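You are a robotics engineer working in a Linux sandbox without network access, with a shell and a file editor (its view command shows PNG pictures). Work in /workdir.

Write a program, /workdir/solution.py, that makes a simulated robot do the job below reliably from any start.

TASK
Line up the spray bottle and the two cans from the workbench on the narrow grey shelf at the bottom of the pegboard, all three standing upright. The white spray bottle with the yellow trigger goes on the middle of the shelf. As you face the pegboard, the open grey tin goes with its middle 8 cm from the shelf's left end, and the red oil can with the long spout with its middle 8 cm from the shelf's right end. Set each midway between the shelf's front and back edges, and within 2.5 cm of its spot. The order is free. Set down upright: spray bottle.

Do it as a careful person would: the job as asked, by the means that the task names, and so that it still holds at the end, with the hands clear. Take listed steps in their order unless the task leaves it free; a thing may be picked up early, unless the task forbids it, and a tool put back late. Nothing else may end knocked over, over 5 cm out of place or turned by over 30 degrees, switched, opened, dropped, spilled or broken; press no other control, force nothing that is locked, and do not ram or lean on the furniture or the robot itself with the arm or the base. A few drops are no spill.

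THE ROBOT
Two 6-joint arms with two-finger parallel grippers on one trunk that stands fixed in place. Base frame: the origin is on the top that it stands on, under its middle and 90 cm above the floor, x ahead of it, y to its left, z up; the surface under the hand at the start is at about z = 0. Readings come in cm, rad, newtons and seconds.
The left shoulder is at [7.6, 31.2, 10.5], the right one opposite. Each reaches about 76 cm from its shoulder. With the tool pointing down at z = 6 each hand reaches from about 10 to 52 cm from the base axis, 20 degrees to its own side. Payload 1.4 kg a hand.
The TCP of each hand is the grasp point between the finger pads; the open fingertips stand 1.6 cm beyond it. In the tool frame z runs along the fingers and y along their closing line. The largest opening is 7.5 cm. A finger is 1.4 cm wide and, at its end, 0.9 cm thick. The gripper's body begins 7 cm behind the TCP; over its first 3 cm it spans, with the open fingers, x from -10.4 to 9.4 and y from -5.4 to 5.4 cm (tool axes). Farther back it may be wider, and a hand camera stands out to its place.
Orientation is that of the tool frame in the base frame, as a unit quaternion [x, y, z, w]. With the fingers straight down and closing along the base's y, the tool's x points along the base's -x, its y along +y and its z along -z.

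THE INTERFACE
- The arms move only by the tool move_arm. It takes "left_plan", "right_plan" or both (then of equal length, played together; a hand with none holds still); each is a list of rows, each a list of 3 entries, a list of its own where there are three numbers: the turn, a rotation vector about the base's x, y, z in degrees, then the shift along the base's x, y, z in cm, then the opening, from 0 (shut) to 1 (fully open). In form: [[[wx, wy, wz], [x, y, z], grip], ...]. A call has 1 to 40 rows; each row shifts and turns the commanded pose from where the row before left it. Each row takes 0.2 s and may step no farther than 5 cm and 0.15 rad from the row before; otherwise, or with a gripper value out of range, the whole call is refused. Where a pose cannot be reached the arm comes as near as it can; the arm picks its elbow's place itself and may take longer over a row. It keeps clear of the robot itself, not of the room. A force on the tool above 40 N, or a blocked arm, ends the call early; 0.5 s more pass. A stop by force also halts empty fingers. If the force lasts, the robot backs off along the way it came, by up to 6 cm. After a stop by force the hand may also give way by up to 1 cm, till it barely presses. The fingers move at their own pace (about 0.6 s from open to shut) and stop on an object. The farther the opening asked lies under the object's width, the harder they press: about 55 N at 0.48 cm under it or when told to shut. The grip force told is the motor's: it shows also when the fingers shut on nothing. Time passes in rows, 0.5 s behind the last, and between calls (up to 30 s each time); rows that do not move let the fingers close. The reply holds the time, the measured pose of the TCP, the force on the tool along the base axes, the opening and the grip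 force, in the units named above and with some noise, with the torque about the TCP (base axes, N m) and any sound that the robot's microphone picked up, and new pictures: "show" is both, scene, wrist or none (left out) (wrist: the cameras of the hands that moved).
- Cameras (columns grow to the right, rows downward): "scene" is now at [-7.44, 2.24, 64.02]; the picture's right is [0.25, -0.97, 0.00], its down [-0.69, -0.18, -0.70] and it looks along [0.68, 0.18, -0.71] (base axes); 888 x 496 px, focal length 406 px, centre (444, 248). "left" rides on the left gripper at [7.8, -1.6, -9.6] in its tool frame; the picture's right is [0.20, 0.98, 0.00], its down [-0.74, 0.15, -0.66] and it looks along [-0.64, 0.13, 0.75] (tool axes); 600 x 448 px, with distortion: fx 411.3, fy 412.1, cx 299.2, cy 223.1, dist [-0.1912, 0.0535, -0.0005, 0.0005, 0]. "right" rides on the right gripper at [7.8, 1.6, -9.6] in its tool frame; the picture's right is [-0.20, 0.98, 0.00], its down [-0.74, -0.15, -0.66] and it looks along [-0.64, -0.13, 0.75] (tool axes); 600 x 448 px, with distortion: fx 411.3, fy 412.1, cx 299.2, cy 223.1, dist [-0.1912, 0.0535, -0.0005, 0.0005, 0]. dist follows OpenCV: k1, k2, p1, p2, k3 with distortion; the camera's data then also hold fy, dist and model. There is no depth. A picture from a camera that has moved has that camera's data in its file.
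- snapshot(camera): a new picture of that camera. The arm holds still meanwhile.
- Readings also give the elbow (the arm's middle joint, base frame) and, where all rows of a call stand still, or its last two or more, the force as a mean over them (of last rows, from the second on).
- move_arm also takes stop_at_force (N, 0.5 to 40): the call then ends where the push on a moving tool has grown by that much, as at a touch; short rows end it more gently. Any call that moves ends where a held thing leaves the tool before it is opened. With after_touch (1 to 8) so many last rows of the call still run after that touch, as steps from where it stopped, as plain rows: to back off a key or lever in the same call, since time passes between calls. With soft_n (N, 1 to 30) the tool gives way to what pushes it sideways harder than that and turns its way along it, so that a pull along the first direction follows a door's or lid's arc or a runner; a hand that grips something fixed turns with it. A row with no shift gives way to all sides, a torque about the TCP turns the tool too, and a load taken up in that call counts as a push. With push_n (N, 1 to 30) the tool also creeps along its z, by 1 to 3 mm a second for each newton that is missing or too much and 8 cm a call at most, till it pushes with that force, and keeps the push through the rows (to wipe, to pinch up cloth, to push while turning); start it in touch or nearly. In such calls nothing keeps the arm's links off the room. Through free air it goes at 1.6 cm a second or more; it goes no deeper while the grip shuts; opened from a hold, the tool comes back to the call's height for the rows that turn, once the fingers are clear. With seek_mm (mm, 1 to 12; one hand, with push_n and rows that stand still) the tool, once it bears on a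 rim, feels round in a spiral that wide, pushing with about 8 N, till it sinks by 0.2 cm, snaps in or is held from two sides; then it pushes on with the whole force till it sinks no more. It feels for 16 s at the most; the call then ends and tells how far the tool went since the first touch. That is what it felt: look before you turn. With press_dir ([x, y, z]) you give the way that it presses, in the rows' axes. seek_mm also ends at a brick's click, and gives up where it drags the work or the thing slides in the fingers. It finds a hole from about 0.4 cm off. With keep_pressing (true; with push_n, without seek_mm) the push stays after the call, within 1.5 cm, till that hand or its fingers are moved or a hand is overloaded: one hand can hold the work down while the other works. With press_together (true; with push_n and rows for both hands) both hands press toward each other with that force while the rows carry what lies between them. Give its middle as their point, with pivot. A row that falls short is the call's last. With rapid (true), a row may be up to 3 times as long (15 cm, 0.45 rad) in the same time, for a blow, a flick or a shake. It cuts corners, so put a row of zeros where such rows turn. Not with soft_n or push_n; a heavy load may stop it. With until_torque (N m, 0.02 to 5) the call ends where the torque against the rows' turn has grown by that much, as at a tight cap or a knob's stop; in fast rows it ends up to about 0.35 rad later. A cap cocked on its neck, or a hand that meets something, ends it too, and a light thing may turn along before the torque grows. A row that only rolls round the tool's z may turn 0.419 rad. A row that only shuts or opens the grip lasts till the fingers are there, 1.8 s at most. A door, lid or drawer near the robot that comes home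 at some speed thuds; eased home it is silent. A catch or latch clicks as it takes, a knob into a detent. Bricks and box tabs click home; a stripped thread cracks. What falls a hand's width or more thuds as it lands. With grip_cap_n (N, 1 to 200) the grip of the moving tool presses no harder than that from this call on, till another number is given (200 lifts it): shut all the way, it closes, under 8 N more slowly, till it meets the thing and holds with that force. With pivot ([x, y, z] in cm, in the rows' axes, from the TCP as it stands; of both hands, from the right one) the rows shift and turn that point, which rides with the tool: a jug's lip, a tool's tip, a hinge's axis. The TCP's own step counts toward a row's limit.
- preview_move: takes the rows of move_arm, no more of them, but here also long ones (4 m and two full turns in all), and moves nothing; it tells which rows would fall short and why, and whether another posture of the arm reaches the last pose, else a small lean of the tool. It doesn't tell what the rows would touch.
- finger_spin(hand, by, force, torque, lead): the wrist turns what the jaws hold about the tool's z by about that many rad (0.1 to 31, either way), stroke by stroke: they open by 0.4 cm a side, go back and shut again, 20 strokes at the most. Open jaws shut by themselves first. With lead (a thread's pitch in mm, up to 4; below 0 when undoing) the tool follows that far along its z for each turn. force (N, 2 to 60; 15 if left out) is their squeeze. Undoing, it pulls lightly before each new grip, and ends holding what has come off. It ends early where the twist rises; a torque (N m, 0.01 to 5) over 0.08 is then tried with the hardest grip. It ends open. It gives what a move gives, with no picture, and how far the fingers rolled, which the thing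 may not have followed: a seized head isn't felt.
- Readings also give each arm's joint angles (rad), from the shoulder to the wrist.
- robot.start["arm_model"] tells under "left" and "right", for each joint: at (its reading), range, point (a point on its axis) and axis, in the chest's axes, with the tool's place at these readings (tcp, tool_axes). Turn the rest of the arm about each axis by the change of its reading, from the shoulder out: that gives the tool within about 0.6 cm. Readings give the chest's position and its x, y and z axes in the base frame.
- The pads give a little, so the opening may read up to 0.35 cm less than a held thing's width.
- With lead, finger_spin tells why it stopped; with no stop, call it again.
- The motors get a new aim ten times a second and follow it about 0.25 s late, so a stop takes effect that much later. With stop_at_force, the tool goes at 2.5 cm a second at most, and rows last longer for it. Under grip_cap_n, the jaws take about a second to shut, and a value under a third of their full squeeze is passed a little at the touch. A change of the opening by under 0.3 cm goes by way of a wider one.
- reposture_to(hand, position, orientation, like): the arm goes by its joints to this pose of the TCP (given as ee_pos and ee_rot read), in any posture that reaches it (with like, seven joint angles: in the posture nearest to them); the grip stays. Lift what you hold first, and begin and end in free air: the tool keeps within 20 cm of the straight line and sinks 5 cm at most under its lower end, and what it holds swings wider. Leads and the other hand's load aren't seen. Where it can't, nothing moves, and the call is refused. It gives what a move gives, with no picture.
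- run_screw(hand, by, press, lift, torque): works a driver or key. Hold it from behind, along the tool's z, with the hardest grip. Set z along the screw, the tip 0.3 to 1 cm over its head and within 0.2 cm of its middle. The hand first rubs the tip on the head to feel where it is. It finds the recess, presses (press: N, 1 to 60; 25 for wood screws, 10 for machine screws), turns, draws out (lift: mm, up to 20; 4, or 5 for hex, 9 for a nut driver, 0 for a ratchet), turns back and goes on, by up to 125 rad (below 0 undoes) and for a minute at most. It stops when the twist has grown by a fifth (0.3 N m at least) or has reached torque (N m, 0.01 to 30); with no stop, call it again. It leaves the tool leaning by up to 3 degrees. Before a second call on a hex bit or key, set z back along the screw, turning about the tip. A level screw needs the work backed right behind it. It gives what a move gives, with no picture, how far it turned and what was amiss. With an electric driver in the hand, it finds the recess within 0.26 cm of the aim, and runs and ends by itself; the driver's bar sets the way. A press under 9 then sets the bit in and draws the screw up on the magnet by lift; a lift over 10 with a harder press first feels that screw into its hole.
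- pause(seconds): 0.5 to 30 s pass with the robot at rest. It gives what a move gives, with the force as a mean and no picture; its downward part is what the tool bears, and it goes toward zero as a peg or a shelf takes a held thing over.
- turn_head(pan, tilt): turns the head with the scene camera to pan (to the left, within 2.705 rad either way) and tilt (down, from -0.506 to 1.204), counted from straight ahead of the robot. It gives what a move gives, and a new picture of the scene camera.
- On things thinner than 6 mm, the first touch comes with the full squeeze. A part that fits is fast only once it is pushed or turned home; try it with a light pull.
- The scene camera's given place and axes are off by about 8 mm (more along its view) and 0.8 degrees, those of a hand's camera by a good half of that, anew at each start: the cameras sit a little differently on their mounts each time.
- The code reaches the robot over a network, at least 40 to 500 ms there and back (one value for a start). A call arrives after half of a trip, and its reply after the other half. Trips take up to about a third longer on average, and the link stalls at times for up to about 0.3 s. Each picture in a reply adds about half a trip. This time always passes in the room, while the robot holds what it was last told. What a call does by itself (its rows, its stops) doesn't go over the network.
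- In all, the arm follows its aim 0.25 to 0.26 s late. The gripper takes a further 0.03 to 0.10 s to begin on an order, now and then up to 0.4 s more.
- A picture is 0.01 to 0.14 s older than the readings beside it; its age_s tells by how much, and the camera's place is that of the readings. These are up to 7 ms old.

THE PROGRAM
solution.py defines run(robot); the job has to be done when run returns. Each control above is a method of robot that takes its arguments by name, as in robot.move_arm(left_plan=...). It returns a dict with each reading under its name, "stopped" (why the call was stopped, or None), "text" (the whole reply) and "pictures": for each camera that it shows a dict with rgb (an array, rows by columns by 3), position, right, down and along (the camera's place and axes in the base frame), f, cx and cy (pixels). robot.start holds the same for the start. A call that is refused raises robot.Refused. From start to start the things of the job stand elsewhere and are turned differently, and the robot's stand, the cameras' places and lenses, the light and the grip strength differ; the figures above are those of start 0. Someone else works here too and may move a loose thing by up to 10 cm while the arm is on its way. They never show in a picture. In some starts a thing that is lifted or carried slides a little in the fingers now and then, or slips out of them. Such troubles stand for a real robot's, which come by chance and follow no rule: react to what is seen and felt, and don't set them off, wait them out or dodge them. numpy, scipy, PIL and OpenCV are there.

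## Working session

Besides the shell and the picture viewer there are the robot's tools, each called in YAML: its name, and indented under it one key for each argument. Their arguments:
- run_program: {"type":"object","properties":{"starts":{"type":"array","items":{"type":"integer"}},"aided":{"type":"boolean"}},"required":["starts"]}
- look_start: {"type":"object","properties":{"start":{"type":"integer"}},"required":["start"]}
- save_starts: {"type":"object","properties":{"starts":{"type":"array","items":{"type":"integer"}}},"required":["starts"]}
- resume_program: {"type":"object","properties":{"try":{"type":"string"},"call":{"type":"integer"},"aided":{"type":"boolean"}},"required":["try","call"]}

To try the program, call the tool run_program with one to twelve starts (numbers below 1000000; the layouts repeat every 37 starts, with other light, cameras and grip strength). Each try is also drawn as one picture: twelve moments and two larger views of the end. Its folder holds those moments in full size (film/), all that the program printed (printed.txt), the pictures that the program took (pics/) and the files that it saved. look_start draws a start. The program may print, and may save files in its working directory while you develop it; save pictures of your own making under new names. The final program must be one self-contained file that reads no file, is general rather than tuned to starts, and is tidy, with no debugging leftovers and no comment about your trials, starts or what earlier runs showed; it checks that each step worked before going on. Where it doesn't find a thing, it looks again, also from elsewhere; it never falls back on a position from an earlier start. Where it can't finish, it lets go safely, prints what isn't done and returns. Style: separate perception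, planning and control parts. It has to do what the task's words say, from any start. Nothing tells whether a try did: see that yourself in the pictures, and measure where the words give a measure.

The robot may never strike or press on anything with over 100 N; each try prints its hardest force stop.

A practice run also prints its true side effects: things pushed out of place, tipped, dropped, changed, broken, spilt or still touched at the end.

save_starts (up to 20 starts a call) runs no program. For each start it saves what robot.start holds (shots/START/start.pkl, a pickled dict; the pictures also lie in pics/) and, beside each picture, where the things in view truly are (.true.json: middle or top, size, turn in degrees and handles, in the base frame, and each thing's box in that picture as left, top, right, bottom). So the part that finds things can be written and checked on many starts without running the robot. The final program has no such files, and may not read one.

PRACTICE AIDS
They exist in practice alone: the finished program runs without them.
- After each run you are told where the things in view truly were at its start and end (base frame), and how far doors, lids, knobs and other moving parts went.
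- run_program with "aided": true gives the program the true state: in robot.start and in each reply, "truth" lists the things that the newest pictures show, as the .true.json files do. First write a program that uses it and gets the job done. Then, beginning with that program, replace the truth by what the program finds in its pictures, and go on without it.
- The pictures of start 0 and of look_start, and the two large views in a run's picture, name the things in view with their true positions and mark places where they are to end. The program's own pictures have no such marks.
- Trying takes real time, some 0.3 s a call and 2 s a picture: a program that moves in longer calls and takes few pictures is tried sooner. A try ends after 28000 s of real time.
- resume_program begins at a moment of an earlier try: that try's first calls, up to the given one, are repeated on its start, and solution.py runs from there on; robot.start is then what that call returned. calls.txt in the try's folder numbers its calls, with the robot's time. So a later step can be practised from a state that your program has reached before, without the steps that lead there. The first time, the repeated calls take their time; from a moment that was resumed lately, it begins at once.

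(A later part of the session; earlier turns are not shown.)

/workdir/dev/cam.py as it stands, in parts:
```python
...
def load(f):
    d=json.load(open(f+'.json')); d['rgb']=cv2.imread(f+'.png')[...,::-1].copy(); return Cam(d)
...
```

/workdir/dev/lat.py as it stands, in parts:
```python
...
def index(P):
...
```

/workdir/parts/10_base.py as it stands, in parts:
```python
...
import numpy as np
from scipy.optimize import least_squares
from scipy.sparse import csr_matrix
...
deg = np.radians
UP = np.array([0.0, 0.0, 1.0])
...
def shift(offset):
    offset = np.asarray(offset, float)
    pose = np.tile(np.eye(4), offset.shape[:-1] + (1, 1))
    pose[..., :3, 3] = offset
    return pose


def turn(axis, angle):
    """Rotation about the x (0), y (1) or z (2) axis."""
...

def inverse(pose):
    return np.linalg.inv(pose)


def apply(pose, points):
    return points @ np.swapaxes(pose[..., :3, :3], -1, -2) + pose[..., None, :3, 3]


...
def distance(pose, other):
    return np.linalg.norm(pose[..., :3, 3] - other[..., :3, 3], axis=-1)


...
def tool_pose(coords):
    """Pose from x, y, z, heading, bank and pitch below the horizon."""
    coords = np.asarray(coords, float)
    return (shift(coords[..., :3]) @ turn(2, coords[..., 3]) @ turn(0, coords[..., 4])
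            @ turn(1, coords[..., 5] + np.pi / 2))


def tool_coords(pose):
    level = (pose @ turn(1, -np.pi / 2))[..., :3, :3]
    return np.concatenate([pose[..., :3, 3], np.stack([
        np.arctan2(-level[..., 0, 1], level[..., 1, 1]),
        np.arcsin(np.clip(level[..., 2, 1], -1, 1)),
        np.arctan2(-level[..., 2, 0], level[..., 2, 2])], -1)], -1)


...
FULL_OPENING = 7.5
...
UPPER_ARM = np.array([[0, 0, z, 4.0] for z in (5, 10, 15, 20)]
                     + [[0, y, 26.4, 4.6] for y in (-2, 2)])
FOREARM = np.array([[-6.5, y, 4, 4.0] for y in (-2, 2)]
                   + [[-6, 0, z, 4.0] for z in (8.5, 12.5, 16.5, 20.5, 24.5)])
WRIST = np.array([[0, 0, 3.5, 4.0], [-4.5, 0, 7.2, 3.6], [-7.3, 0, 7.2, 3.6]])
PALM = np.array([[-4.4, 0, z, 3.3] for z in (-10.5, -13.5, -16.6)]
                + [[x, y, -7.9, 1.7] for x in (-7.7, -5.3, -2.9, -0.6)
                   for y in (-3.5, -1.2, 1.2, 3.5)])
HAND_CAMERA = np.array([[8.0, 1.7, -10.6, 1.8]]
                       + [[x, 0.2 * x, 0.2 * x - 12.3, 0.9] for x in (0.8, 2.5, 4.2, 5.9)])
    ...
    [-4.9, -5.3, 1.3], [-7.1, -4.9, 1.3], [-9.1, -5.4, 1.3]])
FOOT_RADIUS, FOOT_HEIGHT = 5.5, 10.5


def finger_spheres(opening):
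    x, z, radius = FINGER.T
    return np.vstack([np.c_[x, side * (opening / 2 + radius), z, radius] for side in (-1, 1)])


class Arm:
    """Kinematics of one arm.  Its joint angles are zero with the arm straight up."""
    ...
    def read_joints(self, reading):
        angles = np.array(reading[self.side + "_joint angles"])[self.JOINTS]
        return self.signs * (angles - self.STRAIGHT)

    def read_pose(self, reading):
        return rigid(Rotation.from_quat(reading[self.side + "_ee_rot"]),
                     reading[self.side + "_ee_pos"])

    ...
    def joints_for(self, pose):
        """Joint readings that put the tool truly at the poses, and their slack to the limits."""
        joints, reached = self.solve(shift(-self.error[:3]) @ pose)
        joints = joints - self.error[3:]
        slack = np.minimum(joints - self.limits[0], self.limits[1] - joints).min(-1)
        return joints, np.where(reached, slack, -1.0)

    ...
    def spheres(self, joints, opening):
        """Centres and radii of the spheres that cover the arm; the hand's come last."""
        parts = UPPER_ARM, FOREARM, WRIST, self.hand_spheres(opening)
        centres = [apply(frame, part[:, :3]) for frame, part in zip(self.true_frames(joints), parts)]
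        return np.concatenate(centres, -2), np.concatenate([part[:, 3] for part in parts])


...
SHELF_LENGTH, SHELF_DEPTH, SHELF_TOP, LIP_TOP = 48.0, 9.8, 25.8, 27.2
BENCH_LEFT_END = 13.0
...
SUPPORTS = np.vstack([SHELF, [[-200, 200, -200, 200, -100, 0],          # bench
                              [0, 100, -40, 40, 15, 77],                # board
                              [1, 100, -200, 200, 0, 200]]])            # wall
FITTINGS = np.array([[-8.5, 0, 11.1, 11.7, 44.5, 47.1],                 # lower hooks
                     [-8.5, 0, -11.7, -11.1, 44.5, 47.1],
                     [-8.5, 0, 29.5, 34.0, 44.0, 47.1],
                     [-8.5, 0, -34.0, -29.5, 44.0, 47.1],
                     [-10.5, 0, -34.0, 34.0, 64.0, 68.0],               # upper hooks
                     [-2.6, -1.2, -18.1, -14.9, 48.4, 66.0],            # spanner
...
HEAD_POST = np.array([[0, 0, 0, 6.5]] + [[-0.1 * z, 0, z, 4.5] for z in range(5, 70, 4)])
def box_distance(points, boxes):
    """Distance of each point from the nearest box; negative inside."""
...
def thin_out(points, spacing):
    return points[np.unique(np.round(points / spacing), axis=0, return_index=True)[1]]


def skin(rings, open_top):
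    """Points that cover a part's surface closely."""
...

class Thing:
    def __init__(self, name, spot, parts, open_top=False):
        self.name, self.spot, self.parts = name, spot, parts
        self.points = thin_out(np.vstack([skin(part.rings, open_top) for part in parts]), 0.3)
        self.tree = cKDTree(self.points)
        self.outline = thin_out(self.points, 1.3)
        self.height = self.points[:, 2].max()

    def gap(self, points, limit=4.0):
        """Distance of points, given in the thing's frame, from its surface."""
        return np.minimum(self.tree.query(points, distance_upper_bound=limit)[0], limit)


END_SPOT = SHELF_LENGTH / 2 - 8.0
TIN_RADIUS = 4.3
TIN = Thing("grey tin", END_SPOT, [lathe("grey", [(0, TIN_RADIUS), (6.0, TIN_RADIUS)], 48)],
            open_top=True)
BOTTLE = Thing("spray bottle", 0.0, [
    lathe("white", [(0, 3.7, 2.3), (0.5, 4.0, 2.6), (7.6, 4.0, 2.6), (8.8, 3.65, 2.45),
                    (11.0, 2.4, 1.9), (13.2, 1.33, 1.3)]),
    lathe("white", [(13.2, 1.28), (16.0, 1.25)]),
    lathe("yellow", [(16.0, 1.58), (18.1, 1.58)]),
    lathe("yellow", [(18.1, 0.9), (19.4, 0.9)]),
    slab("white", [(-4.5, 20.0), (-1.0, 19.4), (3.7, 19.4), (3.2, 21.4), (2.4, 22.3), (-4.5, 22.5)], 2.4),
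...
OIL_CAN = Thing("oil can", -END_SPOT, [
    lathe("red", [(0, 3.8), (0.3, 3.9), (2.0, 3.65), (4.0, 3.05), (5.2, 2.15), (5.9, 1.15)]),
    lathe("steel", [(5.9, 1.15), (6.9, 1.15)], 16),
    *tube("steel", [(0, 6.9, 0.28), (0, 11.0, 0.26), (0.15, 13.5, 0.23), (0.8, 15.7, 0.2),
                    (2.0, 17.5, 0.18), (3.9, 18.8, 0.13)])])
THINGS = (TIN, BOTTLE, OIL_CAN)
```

View /workdir/start0/pics/000_scene.png

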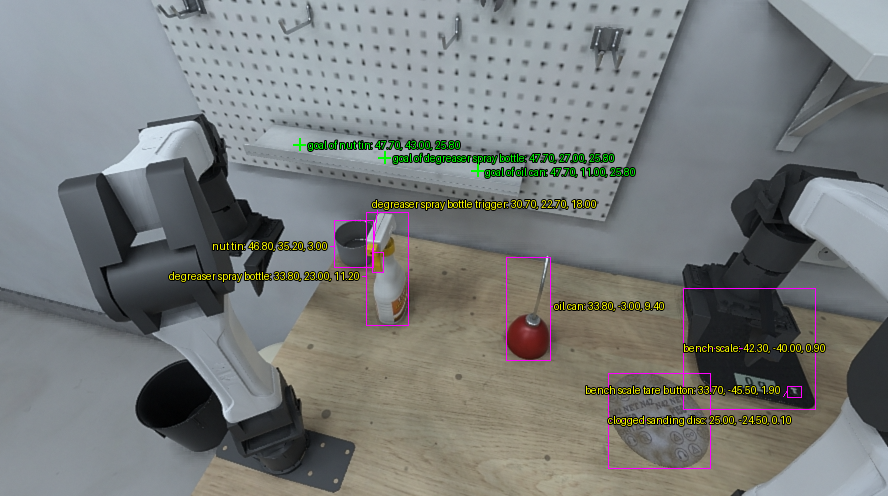

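```bash
cd /workdir; cat solution.py; ls runs/003_start0 runs/003_start0/pics v; cat runs/003_start0/calls.txt | head -50; cat mont.py
```

```text
import numpy as np, pickle, time
from scipy.spatial.transform import Rotation as Rot
def rot(v): return Rot.from_rotvec(v).as_matrix()
def rvec(R): return Rot.from_matrix(R).as_rotvec()
def tool_R(yaw,pitch,roll=0):
    "degrees; pitch below horizontal"
    R0=np.array([[0,0,1],[0,1,0],[-1,0,0.]])
    return rot([0,0,np.radians(yaw)])@rot([0,np.radians(pitch),0])@R0@rot([0,0,np.radians(roll)])
class Kin:
    def __init__(s,start,hand):
        m=start['arm_model'][hand]; c=np.array(start['chest position'])
        k=[0,1,3,4,5,6]; s.k=k
        s.at=np.array(m['at'])[k]; s.rng=np.array(m['range'])[k]; s.pt=np.array(m['point'])[k]+c
        s.ax=np.array(m['axis'])[k]; s.ax/=np.linalg.norm(s.ax,axis=1)[:,None]
        s.p0=np.array(m['tcp'])+c; s.R0=Rot.from_matrix(np.array(m['tool_axes']).T).as_matrix()
    def fk(s,q,full=False):
        R=np.eye(3); t=np.zeros(3); P=[];A=[]
        for i in range(6):
            P.append(R@s.pt[i]+t); A.append(R@s.ax[i])
            r=rot(s.ax[i]*(q[i]-s.at[i])); t=R@(s.pt[i]-r@s.pt[i])+t; R=R@r
        if full: return R@s.p0+t,R@s.R0,np.array(P),np.array(A)
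        return R@s.p0+t,R@s.R0
    def ik(s,p,R,q):
        q=np.array(q,float)
        for it in range(200):
            pp,RR,P,A=s.fk(q,True)
            e=np.r_[p-pp,20*rvec(R@RR.T)]
            if np.linalg.norm(e)<0.01: break
            J=np.vstack([np.cross(A,pp-P).T,20*A.T])
            d=np.linalg.solve(J.T@J+1*np.eye(6),J.T@e); d*=min(1,0.3/np.abs(d).max())
            q=np.clip(q+d,s.rng[:,0],s.rng[:,1])
        return q,np.linalg.norm(e)
class Ex:
    def __init__(s,robot):
        s.r=robot; s.last=robot.start; s.log=[('start',robot.start)]
        s.kin={h:Kin(robot.start,h) for h in('left','right')}
        s.cmd={h:s.pose(h) for h in s.kin}; s.grip={h:1.0 for h in s.kin}
    def pose(s,h): return np.array(s.last[h+'_ee_pos']),Rot.from_quat(s.last[h+'_ee_rot']).as_matrix()
    def q(s,h): return np.array(s.last[h+'_joint angles'])[[0,1,3,4,5,6]]
    def rec(s,tag,r):
        s.last={**s.last,**r}; s.log.append((tag,r)); return r
    def send(s,h,poses,tag='',grip=None,**kw):
        if grip is not None: s.grip[h]=grip
        rows=[]; p0,R0=s.cmd[h]
        for p,R in poses:
            rows.append([np.degrees(rvec(R@R0.T)).tolist(),(p-p0).tolist(),s.grip[h]]); p0,R0=p,R
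        show=kw.pop('show',None)
        for i in range(0,len(rows),40):
            k=dict(kw)
            if show and i+40>=len(rows): k['show']=show
            r=s.rec(tag,s.r.move_arm(**{h+'_plan':rows[i:i+40]},**k))
        s.cmd[h]=(p0,R0); p,R=s.pose(h); pf,Rf=s.kin[h].fk(s.q(h))
        print(tag,h,'t',r['t'],'cmd',p0.round(2),'err',(p-p0).round(2),np.degrees(rvec(R@R0.T)).round(1),'fk',(pf-p).round(2),np.degrees(rvec(Rf@R.T)).round(1),'F',r[h+'_contact_force'],'w',r[h+'_grip_width'],r[h+'_grasp_force'],'q',s.q(h).round(2),r['stopped'])
        if r['stopped']: print(r['text']); s.cmd[h]=(p,R)
        return r
    def line(s,h,p,R=None,step=3,**kw):
        p0,R0=s.cmd[h]; p=np.array(p,float); R=R0 if R is None else R; w=rvec(R@R0.T)
        n=int(max(1,np.ceil(np.linalg.norm(p-p0)/step),np.ceil(np.linalg.norm(w)/0.12)))
        return s.send(h,[(p0+(p-p0)*k/n,rot(w*k/n)@R0) for k in range(1,n+1)],**kw)
    def save(s):
        pickle.dump(s.log,open('log.pkl','wb'))
def _goto(s,h,p,R,**kw):
    k=s.kin[h]; q0,_=k.ik(*s.cmd[h],s.q(h)); q1,err=k.ik(np.array(p,float),R,q0)
    if err>0.1: print('UNREACHABLE',kw.get('tag'),err,q1.round(2)); return None
    n=2
    while True:
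        P=[k.fk(q0+(q1-q0)*i/n) for i in range(n+1)]
        if max(np.linalg.norm(a[0]-b[0]) for a,b in zip(P,P[1:]))<3.5 and max(np.linalg.norm(rvec(a[1]@b[1].T)) for a,b in zip(P,P[1:]))<0.13: break
        n+=1
    return s.send(h,P[1:],**kw)
Ex.goto=_goto
CAMP={'left':np.array([7.8,-1.6,-9.6]),'right':np.array([7.8,1.6,-9.6])}
def view(h,eye,yaw,pitch):
    R=tool_R(yaw,pitch); return np.array(eye)-R@CAMP[h],R
def _ik(s,p,R,q):
    sg=np.sign(s.ax[0][2]); base=np.array([s.pt[0][0],s.pt[0][1],0])
    W=p-R@np.array([4.4,0,16.64])-base; a1=np.arctan2(W[1],W[0]); M=rot([0,0,-a1])@R
    th=np.arctan2(M[0,2],M[2,2])%(2*np.pi); a5=-np.arcsin(M[1,2]); a6=np.arctan2(M[1,0],M[1,1])
    r=np.hypot(W[0],W[1])-2-7.4*np.sin(th); z=W[2]-10.52-7.4*np.cos(th)
    L1,L2=26.4,np.hypot(6,24.49); c=(r*r+z*z-L1**2-L2**2)/(2*L1*L2); b=np.arccos(np.clip(c,-1,1))
    q2=np.arctan2(r,z)-np.arctan2(L2*np.sin(b),L1+L2*np.cos(b)); q3=b+np.arctan2(6,24.49)
    q=np.clip([sg*a1,q2,q3,th-q2-q3,sg*a5+np.pi/2,sg*a6],s.rng[:,0],s.rng[:,1])
    pp,RR=s.fk(q); return q,np.linalg.norm(np.r_[p-pp,20*rvec(R@RR.T)])*0.5
Kin.ik=_ik
def plan():
    return [('right',[30,-28,19],tool_R(0,70),None),
    ('right',*view('right',[38,-29,9],80,42),'wrist'),
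    ('right',*view('right',[30,-27,9],50,42),'wrist'),
    ('right',*view('right',[33,-31,23],70,65),'wrist'),
    ('right',*view('right',[22,-20,26],70,60),None),
    ('right',*view('right',[22,-12,13],80,45),'wrist'),
    ('right',*view('right',[22,-7,11],80,42),'wrist'),
    ('right',*view('right',[22,-3,19],80,45),'wrist'),
    ('right',*view('right',[20,-3,30],70,65),'wrist'),
    ('left',[26,46,17],tool_R(20,80),None),
    ('left',*view('left',[25,38,12],-25,58),'wrist'),
    ('left',*view('left',[27,34,7],-20,42),'wrist'),
    ('left',*view('left',[21,40,20],-20,70),'wrist'),
    ('left',[30,38,36],tool_R(0,30),'wrist'),
    ('left',[34,24,38],tool_R(0,0),'wrist'),
    ('right',*view('right',[21,-3,36],75,33),'wrist'),
    ('right',*view('right',[28,-4,34],80,30),'wrist'),
    ('left',[34,24,38],tool_R(0,0,90),None),
    ('right',*view('right',[21,-3,36],75,33),'wrist'),
    ('left',[34,24,38],tool_R(0,0,-90),None),
    ('right',*view('right',[21,-3,36],75,33),'wrist'),
    ('left',[34,24,38],tool_R(0,0),None),
    ('right',*view('right',[28,-18,30],60,41),'wrist'),
    ('right',*view('right',[38,-18,29],65,41),'wrist'),
    ('left',[42,38,33],tool_R(0,40),'wrist'),
    ('left',[42,22,37],tool_R(0,25),'wrist'),
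    ('left',[42,8,35],tool_R(-20,30),'wrist'),
    ]
def run(robot):
    e=Ex(robot)
    try:
        for i,(h,p,R,show) in enumerate(plan()):
            e.goto(h,p,R,tag=str(i))
            if show: e.rec('snap%d'%i,robot.snapshot(camera=h))
    finally: e.save()
runs/003_start0:
calls.txt
film
film.png
log.pkl
pics
printed.txt
solution.py

runs/003_start0/pics:
000_left.json
000_left.png
000_right.json
000_right.png
000_scene.json
000_scene.png
004_scene.json
004_scene.png
005_scene.json
005_scene.png
006_scene.json
006_scene.png
007_right.json
007_right.png
007_scene.json
007_scene.png
008_scene.json
008_scene.png
009_scene.json
009_scene.png
010_scene.json
010_scene.png
011_scene.json
011_scene.png
012_scene.json
012_scene.png
014_left.json
014_left.png
014_scene.json
014_scene.png
015_left.json
015_left.png
015_scene.json
015_scene.png
016_left.json
016_left.png
016_scene.json
016_scene.png
017_left.json
017_left.png
017_scene.json
017_scene.png

v:
C.pkl
a.png
b.png
1 1.3 s move_arm
2 5.2 s move_arm
3 6.9 s turn_head
4 10.5 s move_arm
5 15.8 s move_arm
6 18.4 s move_arm
7 20.4 s turn_head
8 22.4 s turn_head
9 24.5 s turn_head
10 28.6 s turn_head
11 31.3 s turn_head
12 32.5 s move_arm
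13 35.1 s move_arm
14 37.0 s move_arm
15 38.5 s move_arm
16 40.8 s move_arm
17 41.3 s preview_move
import sys,cv2,numpy as np
def mont(files,out,cols=2,scale=1.0,labels=None):
    ims=[cv2.imread(f) if isinstance(f,str) else f for f in files]
    h=max(i.shape[0] for i in ims); w=max(i.shape[1] for i in ims)
    rows=(len(ims)+cols-1)//cols
    M=np.zeros((rows*h,cols*w,3),np.uint8)
    for k,i in enumerate(ims):
        r,c=divmod(k,cols); M[r*h:r*h+i.shape[0],c*w:c*w+i.shape[1]]=i
        lab=labels[k] if labels else (files[k][-34:] if isinstance(files[k],str) else str(k))
        cv2.putText(M,lab,(c*w+5,r*h+18),0,0.6,(0,255,0),2)
    if scale!=1: M=cv2.resize(M,None,fx=scale,fy=scale,interpolation=cv2.INTER_AREA if scale<1 else cv2.INTER_CUBIC)
    cv2.imwrite(out,M)
if __name__=='__main__':
    mont(sys.argv[4:],sys.argv[1],int(sys.argv[2]),float(sys.argv[3]))
```

```bash
cd /workdir; ls runs/004_start3/pics/*.png; python3 mont.py v/a.png 3 0.8 $(ls runs/004_start3/pics/*_left.png | head -9)
```

```text
runs/004_start3/pics/000_left.png
runs/004_start3/pics/000_right.png
runs/004_start3/pics/000_scene.png
runs/004_start3/pics/003_right.png
runs/004_start3/pics/006_right.png
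runs/004_start3/pics/008_right.png
runs/004_start3/pics/012_right.png
runs/004_start3/pics/014_right.png
runs/004_start3/pics/017_right.png
runs/004_start3/pics/019_right.png
runs/004_start3/pics/023_left.png
runs/004_start3/pics/025_left.png
runs/004_start3/pics/027_left.png
runs/004_start3/pics/030_left.png
runs/004_start3/pics/032_left.png
runs/004_start3/pics/035_right.png
runs/004_start3/pics/037_right.png
runs/004_start3/pics/041_right.png
runs/004_start3/pics/045_right.png
runs/004_start3/pics/049_right.png
runs/004_start3/pics/051_right.png
runs/004_start3/pics/054_left.png
runs/004_start3/pics/056_left.png
runs/004_start3/pics/058_left.png
```

View /workdir/v/a.png

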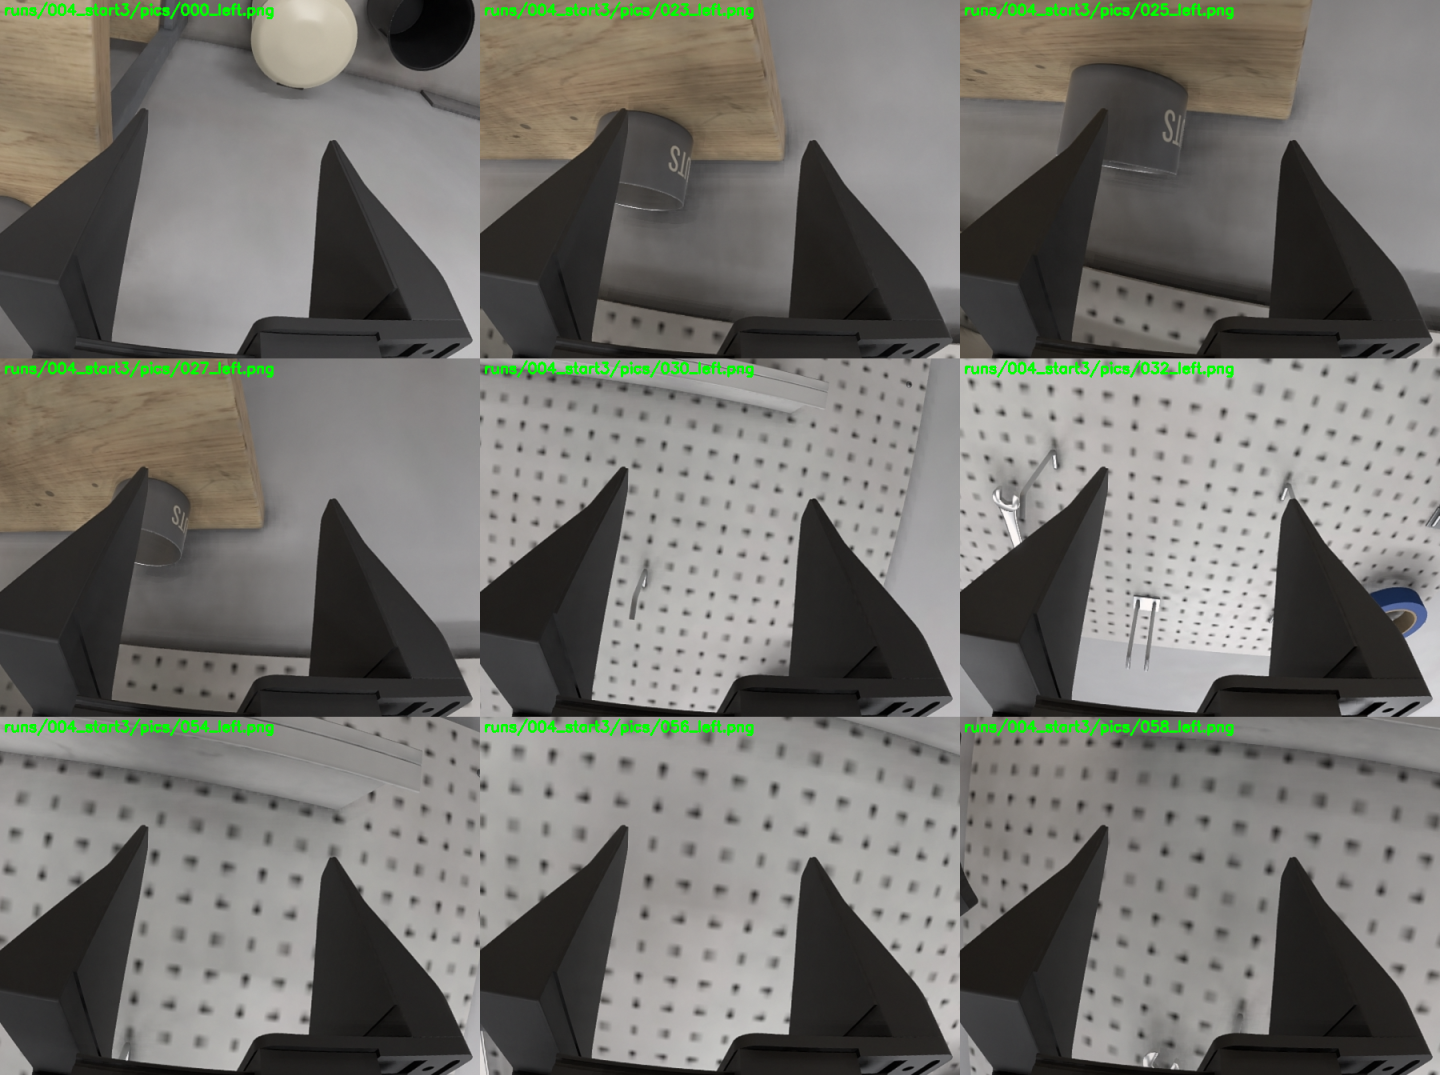

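```bash
cd /workdir; cat dev/chk.py | head -60; cat > dev/t9.py <<'E'
import pickle,sys
exec(open('/workdir/parts/10_base.py').read())
s=pickle.load(open('/workdir/shots/0/start.pkl','rb'))
a=Arm(s,'left'); print(np.degrees(a.limits).round(0)); print(a.links, a.foot)
# max pitch reachable at radius r, height z (radial heading)
for z in (4,11,14,21,30,33,37,40,47,50):
    row=[]
    for r in (16,20,24,28,32,36,42,47,52,58,64):
        P=np.arange(-30,120,2.)
        c=np.c_[np.full_like(P,6+r),np.full_like(P,30),np.full_like(P,z),0*P,0*P,deg(P)]
        j,sl=a.joints_for(tool_pose(c)); ok=P[sl>0.05]
        row.append('%4d..%-4d'%(ok.min(),ok.max()) if len(ok) else '    --    ')
    print('%3d'%z,*row)
print(s['truth'] if 'truth' in s else s.keys())
E
python3 dev/t9.py; cat shots/0/pics/000_scene.true.json
```

```text
import sys,pickle; sys.path.insert(0,'.')
from solution import *
s=pickle.load(open(f'shots/{sys.argv[1]}/start.pkl','rb'))
K={h:Kin(s,h) for h in ('left','right')}; q={h:K[h].at for h in K}
for i,(h,p,R,show) in enumerate(plan()):
    q[h],e=K[h].ik(np.array(p,float),R,q[h]); print(i,h,np.round(p,1),q[h].round(2),round(e,2),K[h].fk(q[h],True)[2][3].round(0))
[[-173.  -88.    2.  -88.  -88. -118.]
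 [ 148.  118.  175.   88.   88.  118.]]
[[ 2.00419509e+00 -0.00000000e+00  1.05200000e+01]
 [ 1.20666564e-04 -0.00000000e+00  2.64012612e+01]
 [-6.00227501e+00  0.00000000e+00  2.44910860e+01]
 [-3.32272057e-03  0.00000000e+00  7.39972060e+00]
 [ 4.39948825e+00 -0.00000000e+00  1.66338520e+01]] [ 6.01 30.01  0.  ]
  4   38..118    32..118    30..118    26..116    18..110     8..104     6..94      2..86     -2..74     -8..60    -14..48  
 11   30..108    20..108    12..104    12..100     6..96     -4..92     -4..86     -6..78    -10..66    -14..54    -20..42  
 14   26..96     16..98      6..96      4..94      0..92     -8..88     -8..80    -10..74    -12..64    -18..50    -24..38  
 21   14..72      6..76    -10..78    -12..78    -16..76    -20..74    -18..70    -20..62    -22..54    -24..42    -30..30  
 30    8..50    -14..54    -30..58    -30..58    -30..58    -30..58    -30..54    -30..46    -30..38    -30..28    -30..18  
 33    8..44    -22..48    -30..50    -30..52    -30..52    -30..52    -30..48    -30..40    -30..32    -30..24    -30..12  
 37    8..36    -30..40    -30..42    -30..44    -30..44    -30..44    -30..38    -30..32    -30..26    -30..16    -30..6   
 40    8..30    -30..34    -30..36    -30..38    -30..38    -30..38    -30..32    -30..26    -30..20    -30..12    -30..0   
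 47    8..18    -30..22    -30..24    -30..24    -30..22    -30..20    -30..16    -30..12    -30..6     -30..-2    -30..-16 
 50    8..12    -30..16    -30..16    -30..16    -30..16    -30..14    -30..10    -30..6     -30..0     -30..-10   -30..-24 
dict_keys(['stopped', 'text', 't', 'left_ee_pos', 'left_ee_rot', 'left_contact_force', 'left_ft_torque', 'left_grip_width', 'left_grasp_force', 'left_joint angles', 'left_elbow', 'right_ee_pos', 'right_ee_rot', 'right_contact_force', 'right_ft_torque', 'right_grip_width', 'right_grasp_force', 'right_joint angles', 'right_elbow', 'chest position', 'chest axes', 'head pan, tilt', 'pictures', 'arm_model'])
{"time_s": 0.0, "things": [{"name": "degreaser spray bottle", "centre": [33.8, 23.0, 11.2], "size": [9.9, 5.2, 22.5], "yaw": 5.0, "tilt": 0, "foot_top_z": [0.0, 22.5], "box": [366, 212, 408, 325]}, {"name": "pegboard shelf", "top": [47.7, 27.0, 25.8], "size": [47.2, 9.0], "yaw": -90.0}, {"name": "nut tin", "centre": [46.8, 35.2, 3.0], "size": [8.6, 8.6, 6.0], "yaw": 96.0, "tilt": 0, "foot_top_z": [0.0, 6.0], "box": [334, 220, 373, 267]}, {"name": "oil can", "centre": [33.8, -3.0, 9.4], "size": [7.9, 7.8, 18.9], "yaw": -1.0, "tilt": 0, "foot_top_z": [0.0, 18.9], "box": [506, 257, 550, 360]}, {"name": "clogged sanding disc", "centre": [25.0, -24.5, 0.1], "size": [15.0, 15.0, 0.1], "yaw": -60.0, "tilt": 180, "foot_top_z": [0.0, 0.1], "box": [608, 373, 710, 468]}, {"name": "bench scale", "centre": [42.3, -40.0, 0.9], "size": [17.0, 22.0, 1.8], "yaw": -90.0, "tilt": 0, "foot_top_z": [0.0, 1.8], "box": [683, 288, 815, 409]}, {"name": "bench scale tare button", "centre": [33.7, -45.5, 1.9], "handles": [[33.7, -45.5, 2.1]], "moves": "slides", "axis": [0.0, 0.0, -1.0], "now": -0.0, "shut_open": [0.0, 0.2], "box": [787, 386, 801, 397]},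 {"name": "degreaser spray bottle trigger", "centre": [30.7, 22.7, 18.0], "handles": [[30.0, 22.6, 17.5]], "moves": "turns", "axis": [0.08, -1.0, 0.0], "pivot": [31.1, 22.7, 20.3], "now": -0.0, "shut_open": [0.0, 20.0], "box": [372, 252, 383, 272]}, {"name": "ink pad lid", "centre": [31.6, -58.9, 0.2], "moves": "turns", "axis": [-1.0, 0.0, 0.0], "pivot": [31.6, -62.5, 0.9], "now": 180.0, "shut_open": [0.0, 180.0]}]}
```

```bash
cd /workdir; python3 - <<'E'
import re
s=open('parts/10_base.py').read()
old=s[s.index("class Thing:"):s.index("END_SPOT =")]
new='''class Thing:
    CELL, REACH = 0.4, 9.0

    def __init__(self, name, spot, parts, open_top=False):
        self.name, self.spot, self.parts = name, spot, parts
        self.points = thin_out(np.vstack([skin(part.rings, open_top) for part in parts]), 0.25)
        self.outline = thin_out(self.points, 1.8)
        self.height = self.points[:, 2].max()
        self.corner = self.points.min(0) - self.REACH
        free = np.ones(self.cells(self.points.max(0) + self.REACH) + 1, bool)
        free[tuple(self.cells(self.points).T)] = False
        self.field = distance_transform_edt(free, self.CELL).astype(np.float32)

    def cells(self, points):
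        return np.rint((points - self.corner) / self.CELL).astype(int)

    def gap(self, points):
        """Distance of points, given in the thing's frame, from its surface."""
        cells = np.moveaxis(self.cells(points), -1, 0)
        return self.field.flat[np.ravel_multi_index(cells, self.field.shape, mode="clip")]


'''
s=s.replace(old,new).replace("from scipy.optimize","from scipy.ndimage import distance_transform_edt\nfrom scipy.optimize")
s=s.replace('''FOOT_RADIUS, FOOT_HEIGHT = 5.5, 10.5
''','''FOOT = np.array([[0, 0, z, 5.5] for z in (1.5, 6.0, 10.5)])
''')
s=s.replace('''def inverse(pose):
    return np.linalg.inv(pose)
''','''def inverse(pose):
    back = shift(np.zeros(pose.shape[:-2] + (3,)))
    back[..., :3, :3] = np.swapaxes(pose[..., :3, :3], -1, -2)
    return back @ shift(-pose[..., :3, 3])
''')
open('parts/10_base.py','w').write(s)
E
cat > parts/30_plan.py <<'E'


# =============================================================================
# Planning
# =============================================================================

APPROACH = 6.0          # straight way of the hand to and from a thing
AMPLE = 4.5             # clearance beyond which more is worth nothing
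JOINT_SLACK = 0.05
METRIC = np.array([1, 1, 1, 18, 18, 18.0])

Grasps = namedtuple("Grasps", "pose width cost opening")
Transfer = namedtuple("Transfer", "cost thing grasp width opening target final")


def under_pads(points):
    """Which points, given in the tool frame, lie between the fingers' inner faces."""
    x, z = points[..., 0], points[..., 2]
    return (z < 1.6) & (z > -6.2) & (x < 0.9) & (x > 1.3 * (z - 1.6) + 0.2)


def sound_grasps(thing, opening, widest, candidates):
    """Of rows of cost and tool coordinates, those that fit round the thing and close on it evenly."""
    candidates = np.array(candidates)
    palm, fingers = np.vstack([PALM, HAND_CAMERA]), finger_spheres(opening)
    kept = []
    for cost, pose in zip(candidates[:, 0], tool_pose(candidates[:, 1:])):
        way = pose @ shift(np.outer(np.linspace(0, -APPROACH, 5), UP))
        room = (thing.gap(apply(way, palm[:, :3])) - palm[:, 3]).min()
        if room < 0.7 or (thing.gap(apply(way, fingers[:, :3])) - fingers[:, 3]).min() < 0.4:
            continue
        points = apply(inverse(pose), thing.points)
        across = points[under_pads(points) & (np.abs(points[:, 1]) < opening / 2), 1]
        if len(across) and np.ptp(across) < widest and abs(across.max() + across.min()) < 0.6:
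            kept.append((pose, np.ptp(across), cost + 4 * max(0, 2 - room)))
    return Grasps(*map(np.array, zip(*kept)), opening)


def tin_grasps():
    """The wall is pinched from above the rim."""
    candidates = []
    for course, side, pitch in itertools.product(deg(np.arange(0, 360, 15)), (-1, 1),
                                                 (30, 35, 40, 45, 60, 75, 90)):
        place = apply(turn(2, course), np.array([0.4 / np.tan(deg(pitch)), 4.1 * side, 5.2]))[0]
        candidates.append([0.5 * max(0, 45 - pitch), *place, course, 0, deg(pitch)])
    return sound_grasps(TIN, 4.2, 1.2, candidates)


def bottle_grasps():
    """The head is held by its flat sides, clear of the trigger."""
    return sound_grasps(BOTTLE, FULL_OPENING, 2.7, [
        [5 * abs(x + 0.8) + 0.1 * abs(pitch - 5), x, 0, 21.0, course, 0, deg(pitch)]
        for course, x, pitch in itertools.product(
            (0, np.pi), (-3.2, -2.0, -0.8, 0.4), (-10, -5, 0, 5, 10, 20, 30, 40, 50, 60, 70))])


def oil_can_grasps():
    """The straight part of the spout is pinched."""
    return sound_grasps(OIL_CAN, 6.0, 0.9, [
        [1.5 * (z - 9.5) + 0.1 * abs(pitch - 20), 0, 0, z, course, 0, deg(pitch)]
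        for course, z, pitch in itertools.product(
            deg(np.arange(0, 360, 15)), (9.5, 11.5, 13.0), (10, 20, 30, 45, 60, 75))])


GRASPS = {TIN: tin_grasps(), BOTTLE: bottle_grasps(), OIL_CAN: oil_can_grasps()}


def sphere_gap(centres, radii, others, other_radii):
    squared = ((centres ** 2).sum(-1)[..., :, None] + (others ** 2).sum(-1)[..., None, :]
               - 2 * centres @ np.swapaxes(others, -1, -2))
    return ((np.sqrt(np.abs(squared)) - other_radii).min(-1) - radii).min(-1)


class Space:
    """The room that the arm has, with one thing left out as the one it handles."""

    def __init__(self, world, opening, handled=None):
        self.arm, self.opening, self.handled = world.arm, opening, handled
        self.to_board = inverse(world.board)
        self.things = [(thing, inverse(pose)) for thing, pose in world.poses.items()
                       if thing is not handled]
        self.fixed = np.vstack([HEAD_POST, world.idle_spheres])
        self.foot = FOOT + np.r_[self.arm.foot, 0]
        # While a thing is not found, it may stand anywhere on the bench.
        self.floor = TIN.height if len(world.poses) < len(THINGS) else 0.0

    def surroundings(self, centres, radii, boxes):
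        gaps = [(box_distance(apply(self.to_board, centres), boxes) - radii).min(-1),
                sphere_gap(centres, radii, self.fixed[:, :3], self.fixed[:, 3])]
        gaps += [(thing.gap(apply(frame, centres)) - radii).min(-1) for thing, frame in self.things]
        return np.min(gaps, axis=0)

    def clearance(self, tools, loads=None, resting=False):
        """Least gap at each tool pose, with the handled thing at the poses in loads."""
        joints, slack = self.arm.joints_for(tools)
        gaps = np.full(len(tools), -10.0)
        able = slack > JOINT_SLACK
        if not able.any():
            return gaps
        centres, radii = self.arm.spheres(joints[able], self.opening)
        upper, hand = len(UPPER_ARM), len(UPPER_ARM) + len(FOREARM) + len(WRIST)
        body = np.concatenate([np.tile(self.foot[:, :3], (len(centres), 1, 1)), centres[:, :upper]], 1)
        body_radii = np.r_[self.foot[:, 3], radii[:upper]]
        least = [self.surroundings(centres, radii, np.vstack([SUPPORTS, FITTINGS])),
                 sphere_gap(centres[:, hand:], radii[hand:], body, body_radii) - 0.5,
                 (centres[..., 2] - radii).min(-1) - self.floor]
        if loads is not None:
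            points = apply(loads[able], self.handled.outline)
            boxes = FITTINGS if resting else np.vstack([SUPPORTS, FITTINGS])
            least += [self.surroundings(points, 0.2, boxes), sphere_gap(points, 0.2, body, body_radii)]
        gaps[able] = np.min(least, axis=0)
        return gaps


def on_shelf(pose):
    return pose[..., 2, 3] > SHELF_TOP / 2


def hover_height(pose):
    """How far a thing is lifted straight up from where it rests."""
    return np.where(on_shelf(pose), LIP_TOP - SHELF_TOP + 1.4, 1.2)


def crowding(gap):
    return (AMPLE / np.clip(gap, 0.1, AMPLE)) ** 2


def access_cost(world, thing, rests, grasps):
    """Cost of taking or leaving the thing at each resting pose with each grasp."""
    space = Space(world, GRASPS[thing].opening, thing)
    tools = (rests[:, None] @ grasps[None]).reshape(-1, 4, 4)
    loads = np.repeat(rests, len(grasps), axis=0)
    lift, back = shift(np.outer(hover_height(loads), UP)), shift(-APPROACH * UP)
    joints, slack = world.arm.joints_for(np.stack([tools, lift @ tools, tools @ back]))
    slack = slack.min(0)
    gap = np.where(slack > JOINT_SLACK + 0.04, AMPLE, 0.0)
    for poses, carried in ((tools, None), (tools @ back, None), (lift @ tools, lift @ loads)):
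        left = gap > 0.8
        gap[left] = np.minimum(gap[left], space.clearance(
            poses[left], None if carried is None else carried[left], resting=True))
    cost = crowding(gap) + 3 * np.abs(joints[0, :, 4:]).sum(-1) + 30 * np.maximum(0, 0.25 - slack)
    return np.where(gap > 0.8, cost, np.inf).reshape(len(rests), len(grasps))


def shelf_spot(world, thing):
    return world.board @ shift([0.1 - SHELF_DEPTH / 2, thing.spot, SHELF_TOP])


def bench_spots(world):
    """Upright poses on the open bench, at a handy distance from the arm."""
    x, y = np.meshgrid(np.arange(-28, -13, 3.5), np.arange(-36, BENCH_LEFT_END - 6, 4))
    spots = world.board @ shift(np.c_[x.ravel(), y.ravel(), 0 * x.ravel()])
    out = distance(spots, shift(world.arm.foot))
    return spots[(out > 28) & (out < 46)]


def plan_transfer(world, thing, by_way_of_bench=False):
    """The best way to the thing's spot, or to a place on the bench from which there is one."""
    grasps, pose = GRASPS[thing], world.poses[thing]
    turns = turn(2, deg(np.arange(0, 360, 15)))
    goals = shelf_spot(world, thing) @ turns
    take = access_cost(world, thing, pose[None], grasps.pose)[0] + grasps.cost
    usable = np.flatnonzero(np.isfinite(take))
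    if not len(usable):
        return None
    if by_way_of_bench:
        finish = access_cost(world, thing, goals[::2], grasps.pose).min(0) + grasps.cost
        onward = np.argsort(finish)[:40]
        spots = bench_spots(world)
        spots = spots[np.argsort(distance(spots, pose))[:24]]
        targets = (spots[:, None] @ turns[::2]).reshape(-1, 4, 4)
        further = (access_cost(world, thing, targets, grasps.pose[onward]) + finish[onward]).min(1)
        further += 0.3 * distance(targets, pose)
        best = np.argsort(further)[:60]
        targets, further = targets[best], further[best]
    else:
        targets, further = goals, np.zeros(len(goals))
    costs = take[usable] + access_cost(world, thing, targets, grasps.pose[usable]) + further[:, None]
    target, k = np.unravel_index(np.argmin(costs), costs.shape)
    if not np.isfinite(costs[target, k]):
        return None
    return Transfer(costs[target, k], thing, grasps.pose[usable[k]], grasps.width[usable[k]],
                    grasps.opening, targets[target], not by_way_of_bench)


def plan_route(space, start, goal, load=None, seed=0):
    """Tool coordinates of a roomy way between two poses; load is the held thing in the tool frame."""
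    rng = np.random.default_rng(seed)
    ends = tool_coords(np.stack([start, goal]))
    freedom = np.array([1, 1, 1, 1, 0, load is None]) / METRIC

    def gaps(coords):
        tools = tool_pose(coords)
        return space.clearance(tools, None if load is None else tools @ load)

    least = min(1.2, gaps(ends).min() - 0.3)

    def weights(coords):
        gap = gaps(coords)
        return np.where(gap > least, crowding(gap - least + 1.0), np.inf)

    def search(samples, count):
        weight = weights(samples)
        good = np.flatnonzero(np.isfinite(weight))[:count]
        nodes, weight = np.vstack([ends, samples[good]]), np.r_[weights(ends), weight[good]]
        length = np.linalg.norm((nodes[:, None] - nodes) * METRIC, axis=-1)
        near = length <= np.sort(length, axis=1)[:, min(24, len(nodes) - 1), None]
        near[0, 1] = True
        a, b = np.nonzero(np.triu(near | near.T, 1))
        cost = length[a, b] * np.minimum(weight[a], weight[b]) + 1.0
        edge = {pair: k for k, pair in enumerate(zip(a, b))}
        checked = set()
        for _ in range(150):
            total, previous = dijkstra(csr_matrix((cost, (a, b)), length.shape), False, 1, True)
            if not np.isfinite(total[0]):
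                return None
            path = [0]
            while path[-1] != 1:
                path.append(previous[path[-1]])
            fresh = {edge[min(pair), max(pair)] for pair in zip(path, path[1:])} - checked
            if not fresh:
                return nodes[path]
            lines = [np.linspace(nodes[a[k]], nodes[b[k]], int(length[a[k], b[k]] / 1.2) + 2)
                     for k in fresh]
            along = np.split(weights(np.vstack(lines)), np.cumsum([len(line) for line in lines]))
            for k, values in zip(fresh, along):
                cost[k] = (length[a[k], b[k]] + 1e-6) * values.mean() + 1.0
            checked |= fresh
        return None

    def scatter(path, count, spreads):
        share = np.clip(rng.uniform(-0.2, 1.2, count), 0, 1) * (len(path) - 1)
        base = np.stack([np.interp(share, np.arange(len(path)), column) for column in path.T], -1)
        return base + rng.choice(spreads, (count, 1)) * rng.normal(size=(count, 6)) * freedom

    if np.all(weights(np.linspace(*ends, 60)) <= weights(ends).min() + 0.3):
        return ends
    for count in (250, 600):
        path = search(scatter(ends, 6 * count, (2.0, 5.0, 9.0, 14.0)), count)
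        if path is not None:
            smoother = search(np.vstack([path[1:-1], scatter(path, 150, (0.0, 1.0, 2.5))]), 80)
            return path if smoother is None else smoother
    return None
E
cat > dev/w.py <<'E'
import pickle,sys,time,json,glob
import numpy as np
src=''.join(open(f).read() for f in sorted(glob.glob('/workdir/parts/[123]*.py')))
open('/tmp/lib_.py','w').write(src); sys.path.insert(0,'/tmp')
from lib_ import *
import lib_
NAMES={'nut tin':TIN,'degreaser spray bottle':BOTTLE,'oil can':OIL_CAN}
def truth(i):
    T={}
    for c in ['left','right','scene']:
        for t in json.load(open(f'/workdir/shots/{i}/pics/000_{c}.true.json'))['things']: T[t['name']]=t
    if 'pegboard shelf' not in T:
        s=T['bench scale']['centre']; T['pegboard shelf']={'top':[s[0]+5.4,s[1]+67,25.8]}
    return T
def true_pose(th,t):
    P=shift([t['centre'][0],t['centre'][1],t['foot_top_z'][0]])@turn(2,deg(t['yaw']))
    return P@shift([0.9,0,0]) if th is BOTTLE else P
def start(i): return pickle.load(open(f'/workdir/shots/{i}/start.pkl','rb'))
class W: pass
def true_world(i):
    s=start(i); T=truth(i); w=W(); w.arm=Arm(s,'left'); r=Arm(s,'right')
    c,rad=r.spheres(r.read_joints(s),7.5); w.idle_spheres=np.vstack([np.c_[c,rad],FOOT+np.r_[r.foot,0]])
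    t=T['pegboard shelf']['top']; w.board=shift([t[0]+5,t[1],0])
    w.poses={th:true_pose(th,T[n]) for n,th in NAMES.items()}
    return w,s
E
cat > dev/p1.py <<'E'
import time; t0=time.time()
from w import *
print('import',time.time()-t0,{t.name:(len(g.pose),len(t.outline)) for t,g in GRASPS.items()})
np.set_printoptions(suppress=True,precision=1,linewidth=200)
def co(P):
    c=tool_coords(P); c[3:]=np.degrees(c[3:]); return c
def pinfo(space,path,load):
    if path is None: return 'NO ROUTE'
    L=np.vstack([np.linspace(a,b,20) for a,b in zip(path,path[1:])]); T=tool_pose(L)
    g=space.clearance(T,None if load is None else T@load)
    return 'n%d len%3.0f gap %.1f/%.1f/%.1f'%(len(path),np.linalg.norm(np.diff(path,axis=0)*METRIC,axis=1).sum(),g[0],g.min(),g[-1])
for i in (map(int,sys.argv[1:]) if sys.argv[1:] else range(37)):
    w,s=true_world(i); cur=w.arm.read_pose(s); todo=list(THINGS); print('start',i)
    while todo:
        t0=time.time()
        pl=[p for p in (plan_transfer(w,t) for t in todo) if p]
        if not pl: pl=[p for p in (plan_transfer(w,t,True) for t in todo) if p]
        if not pl: print('   STUCK',[t.name for t in todo]); break
        p=min(pl,key=lambda p:p.cost); t1=time.time(); th=p.thing
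        pick=w.poses[th]@p.grasp; back=shift(-APPROACH*UP)
        sp=Space(w,p.opening); r1=plan_route(sp,cur,pick@back); t2=time.time()
        sp2=Space(w,p.width,th); place=p.target@p.grasp
        r2=plan_route(sp2,shift(hover_height(w.poses[th])*UP)@pick,shift(hover_height(p.target)*UP)@place,inverse(p.grasp)); t3=time.time()
        print('  %-12s %s cost %4.1f w%.1f'%(th.name,'   ' if p.final else 'STG',p.cost,p.width),co(pick)[[0,1,2,3,5]],co(place)[[0,1,2,3]],'|',pinfo(sp,r1,None),'|',pinfo(sp2,r2,inverse(p.grasp)),'| t %.1f %.1f %.1f'%(t1-t0,t2-t1,t3-t2))
        w.poses[th]=p.target; cur=place@back
        if p.final: todo.remove(th)
E
cd dev; export OMP_NUM_THREADS=1; python3 p1.py 0 1 2 3 4 5 6 7
```

```text
import 1.1067452430725098 {'grey tin': (282, 73), 'spray bottle': (75, 160), 'oil can': (103, 83)}
start 0
  spray bottle     cost  8.8 w2.4 [33.9 23.  21.   5.  -0. ] [47.1 27.  46.8 -0. ] | n7 len 44 gap 5.5/2.7/2.9 | n8 len 47 gap 1.0/0.8/0.8 | t 0.3 1.5 3.2
  grey tin         cost 32.5 w0.8 [47.1 39.3  5.2  6.  30. ] [47.5 47.1 31.  15. ] | n7 len 50 gap 1.1/0.7/0.7 | n8 len 50 gap 1.0/0.3/0.3 | t 0.1 0.8 1.5
  oil can          cost 38.0 w0.6 [ 33.8  -3.    9.5 -46.   10. ] [47.9 11.  35.3 30. ] | n8 len 60 gap 0.8/0.7/2.7 | n8 len 56 gap 1.0/0.8/0.8 | t 0.1 0.7 2.5
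start 1
  spray bottle     cost 10.2 w2.4 [32.  17.1 21.  -0.  -0. ] [47.1 32.  46.8 -0. ] | n7 len 48 gap 5.3/2.9/2.9 | n8 len 47 gap 1.0/0.8/0.8 | t 0.1 1.3 3.4
  grey tin         cost 14.3 w0.5 [43.6 33.3  5.2 13.  35. ] [47.4 52.1 31.  15. ] | n7 len 44 gap 1.1/1.1/1.1 | n9 len 53 gap 1.0/0.4/0.4 | t 0.1 0.7 1.3
  oil can          cost 41.6 w0.5 [49.3  7.3  9.5 -6.  10. ] [47.9 16.  35.3 30. ] | n8 len 62 gap 1.3/1.1/2.7 | n9 len 51 gap 0.3/0.3/0.9 | t 0.0 0.8 2.2
start 2
  grey tin         cost 11.5 w0.5 [41.1 35.5  5.2  9.  35. ] [52.4 47.1 31.  15. ] | n5 len 23 gap 2.7/1.1/1.1 | n8 len 46 gap 1.0/0.3/0.3 | t 0.1 0.6 2.0
  spray bottle     cost 12.8 w2.4 [30.3 19.8 21.  -0.   5. ] [52.1 27.  46.8 -0. ] | n8 len 48 gap 1.1/1.1/2.9 | n9 len 50 gap 1.0/0.8/0.8 | t 0.0 0.9 4.0
  oil can          cost 35.9 w0.5 [ 48.   11.7   9.5 -30.   10. ] [52.9 11.  35.3 30. ] | n7 len 46 gap 2.2/2.2/2.7 | n8 len 50 gap 1.0/0.8/0.8 | t 0.0 0.8 2.3
start 3
  grey tin         cost 45.0 w0.7 [45.2 26.2  5.2 58.  30. ] [47.5 42.1 31.  15. ] | n7 len 48 gap 6.6/0.7/0.8 | n9 len 72 gap 0.9/0.3/0.3 | t 0.1 0.7 2.4
   STUCK ['spray bottle', 'oil can']
start 4
  spray bottle     cost  8.6 w2.4 [40.3 18.2 21.  -0.  -0. ] [52.1 27.  46.8 -0. ] | n7 len 42 gap 2.5/2.4/2.9 | n9 len 47 gap 1.0/0.8/0.8 | t 0.2 0.7 2.7
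  grey tin         cost 11.6 w0.5 [38.2 33.2  5.2  7.  35. ] [52.4 47.1 31.  15. ] | n7 len 45 gap 1.1/1.1/1.1 | n8 len 49 gap 1.0/0.4/0.4 | t 0.1 0.8 1.4
  oil can          cost 35.4 w0.6 [ 46.2   7.3   9.5 -29.   10. ] [52.9 11.  35.3 30. ] | n8 len 58 gap 1.3/1.1/2.7 | n10 len 52 gap 1.0/1.0/1.3 | t 0.0 1.6 2.0
start 5
  grey tin         cost 11.5 w0.5 [35.9 32.9  5.2 10.  35. ] [52.4 42.1 31.  15. ] | n6 len 23 gap 2.5/1.1/1.1 | n8 len 47 gap 1.0/0.4/0.4 | t 0.1 1.5 1.4
   STUCK ['spray bottle', 'oil can']
start 6
  grey tin         cost 12.5 w0.5 [37.9 41.3  5.2 17.  35. ] [47.4 52.1 31.  15. ] | n6 len 25 gap 5.6/1.1/1.1 | n8 len 46 gap 1.0/0.4/0.4 | t 0.1 0.7 1.3
  oil can          cost 37.6 w0.6 [ 32.9  -4.9   9.5 -26.   10. ] [47.9 16.  35.3 30. ] | n9 len 81 gap 1.3/1.1/2.7 | n8 len 57 gap 1.0/0.9/0.9 | t 0.0 1.6 1.7
   STUCK ['spray bottle']
start 7
  spray bottle     cost 12.1 w2.4 [30.8 21.  21.   1.   5. ] [52.1 37.  46.8 -0. ] | n8 len 42 gap 0.9/0.9/2.9 | n10 len 49 gap 1.0/0.8/0.8 | t 0.1 1.4 3.0
  grey tin         cost 25.7 w0.8 [29.2 48.5  5.2 38.  30. ] [51.4 56.9 31.  30. ] | n7 len 51 gap 1.1/0.8/0.8 | n8 len 49 gap 1.0/0.4/0.4 | t 0.1 0.7 1.5
  oil can          cost 36.8 w0.6 [42.7 18.5  9.5  9.  10. ] [52.9 21.  35.3 30. ] | n8 len 55 gap 0.5/0.5/2.7 | n9 len 50 gap 1.0/0.9/0.9 | t 0.0 0.6 2.3
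```

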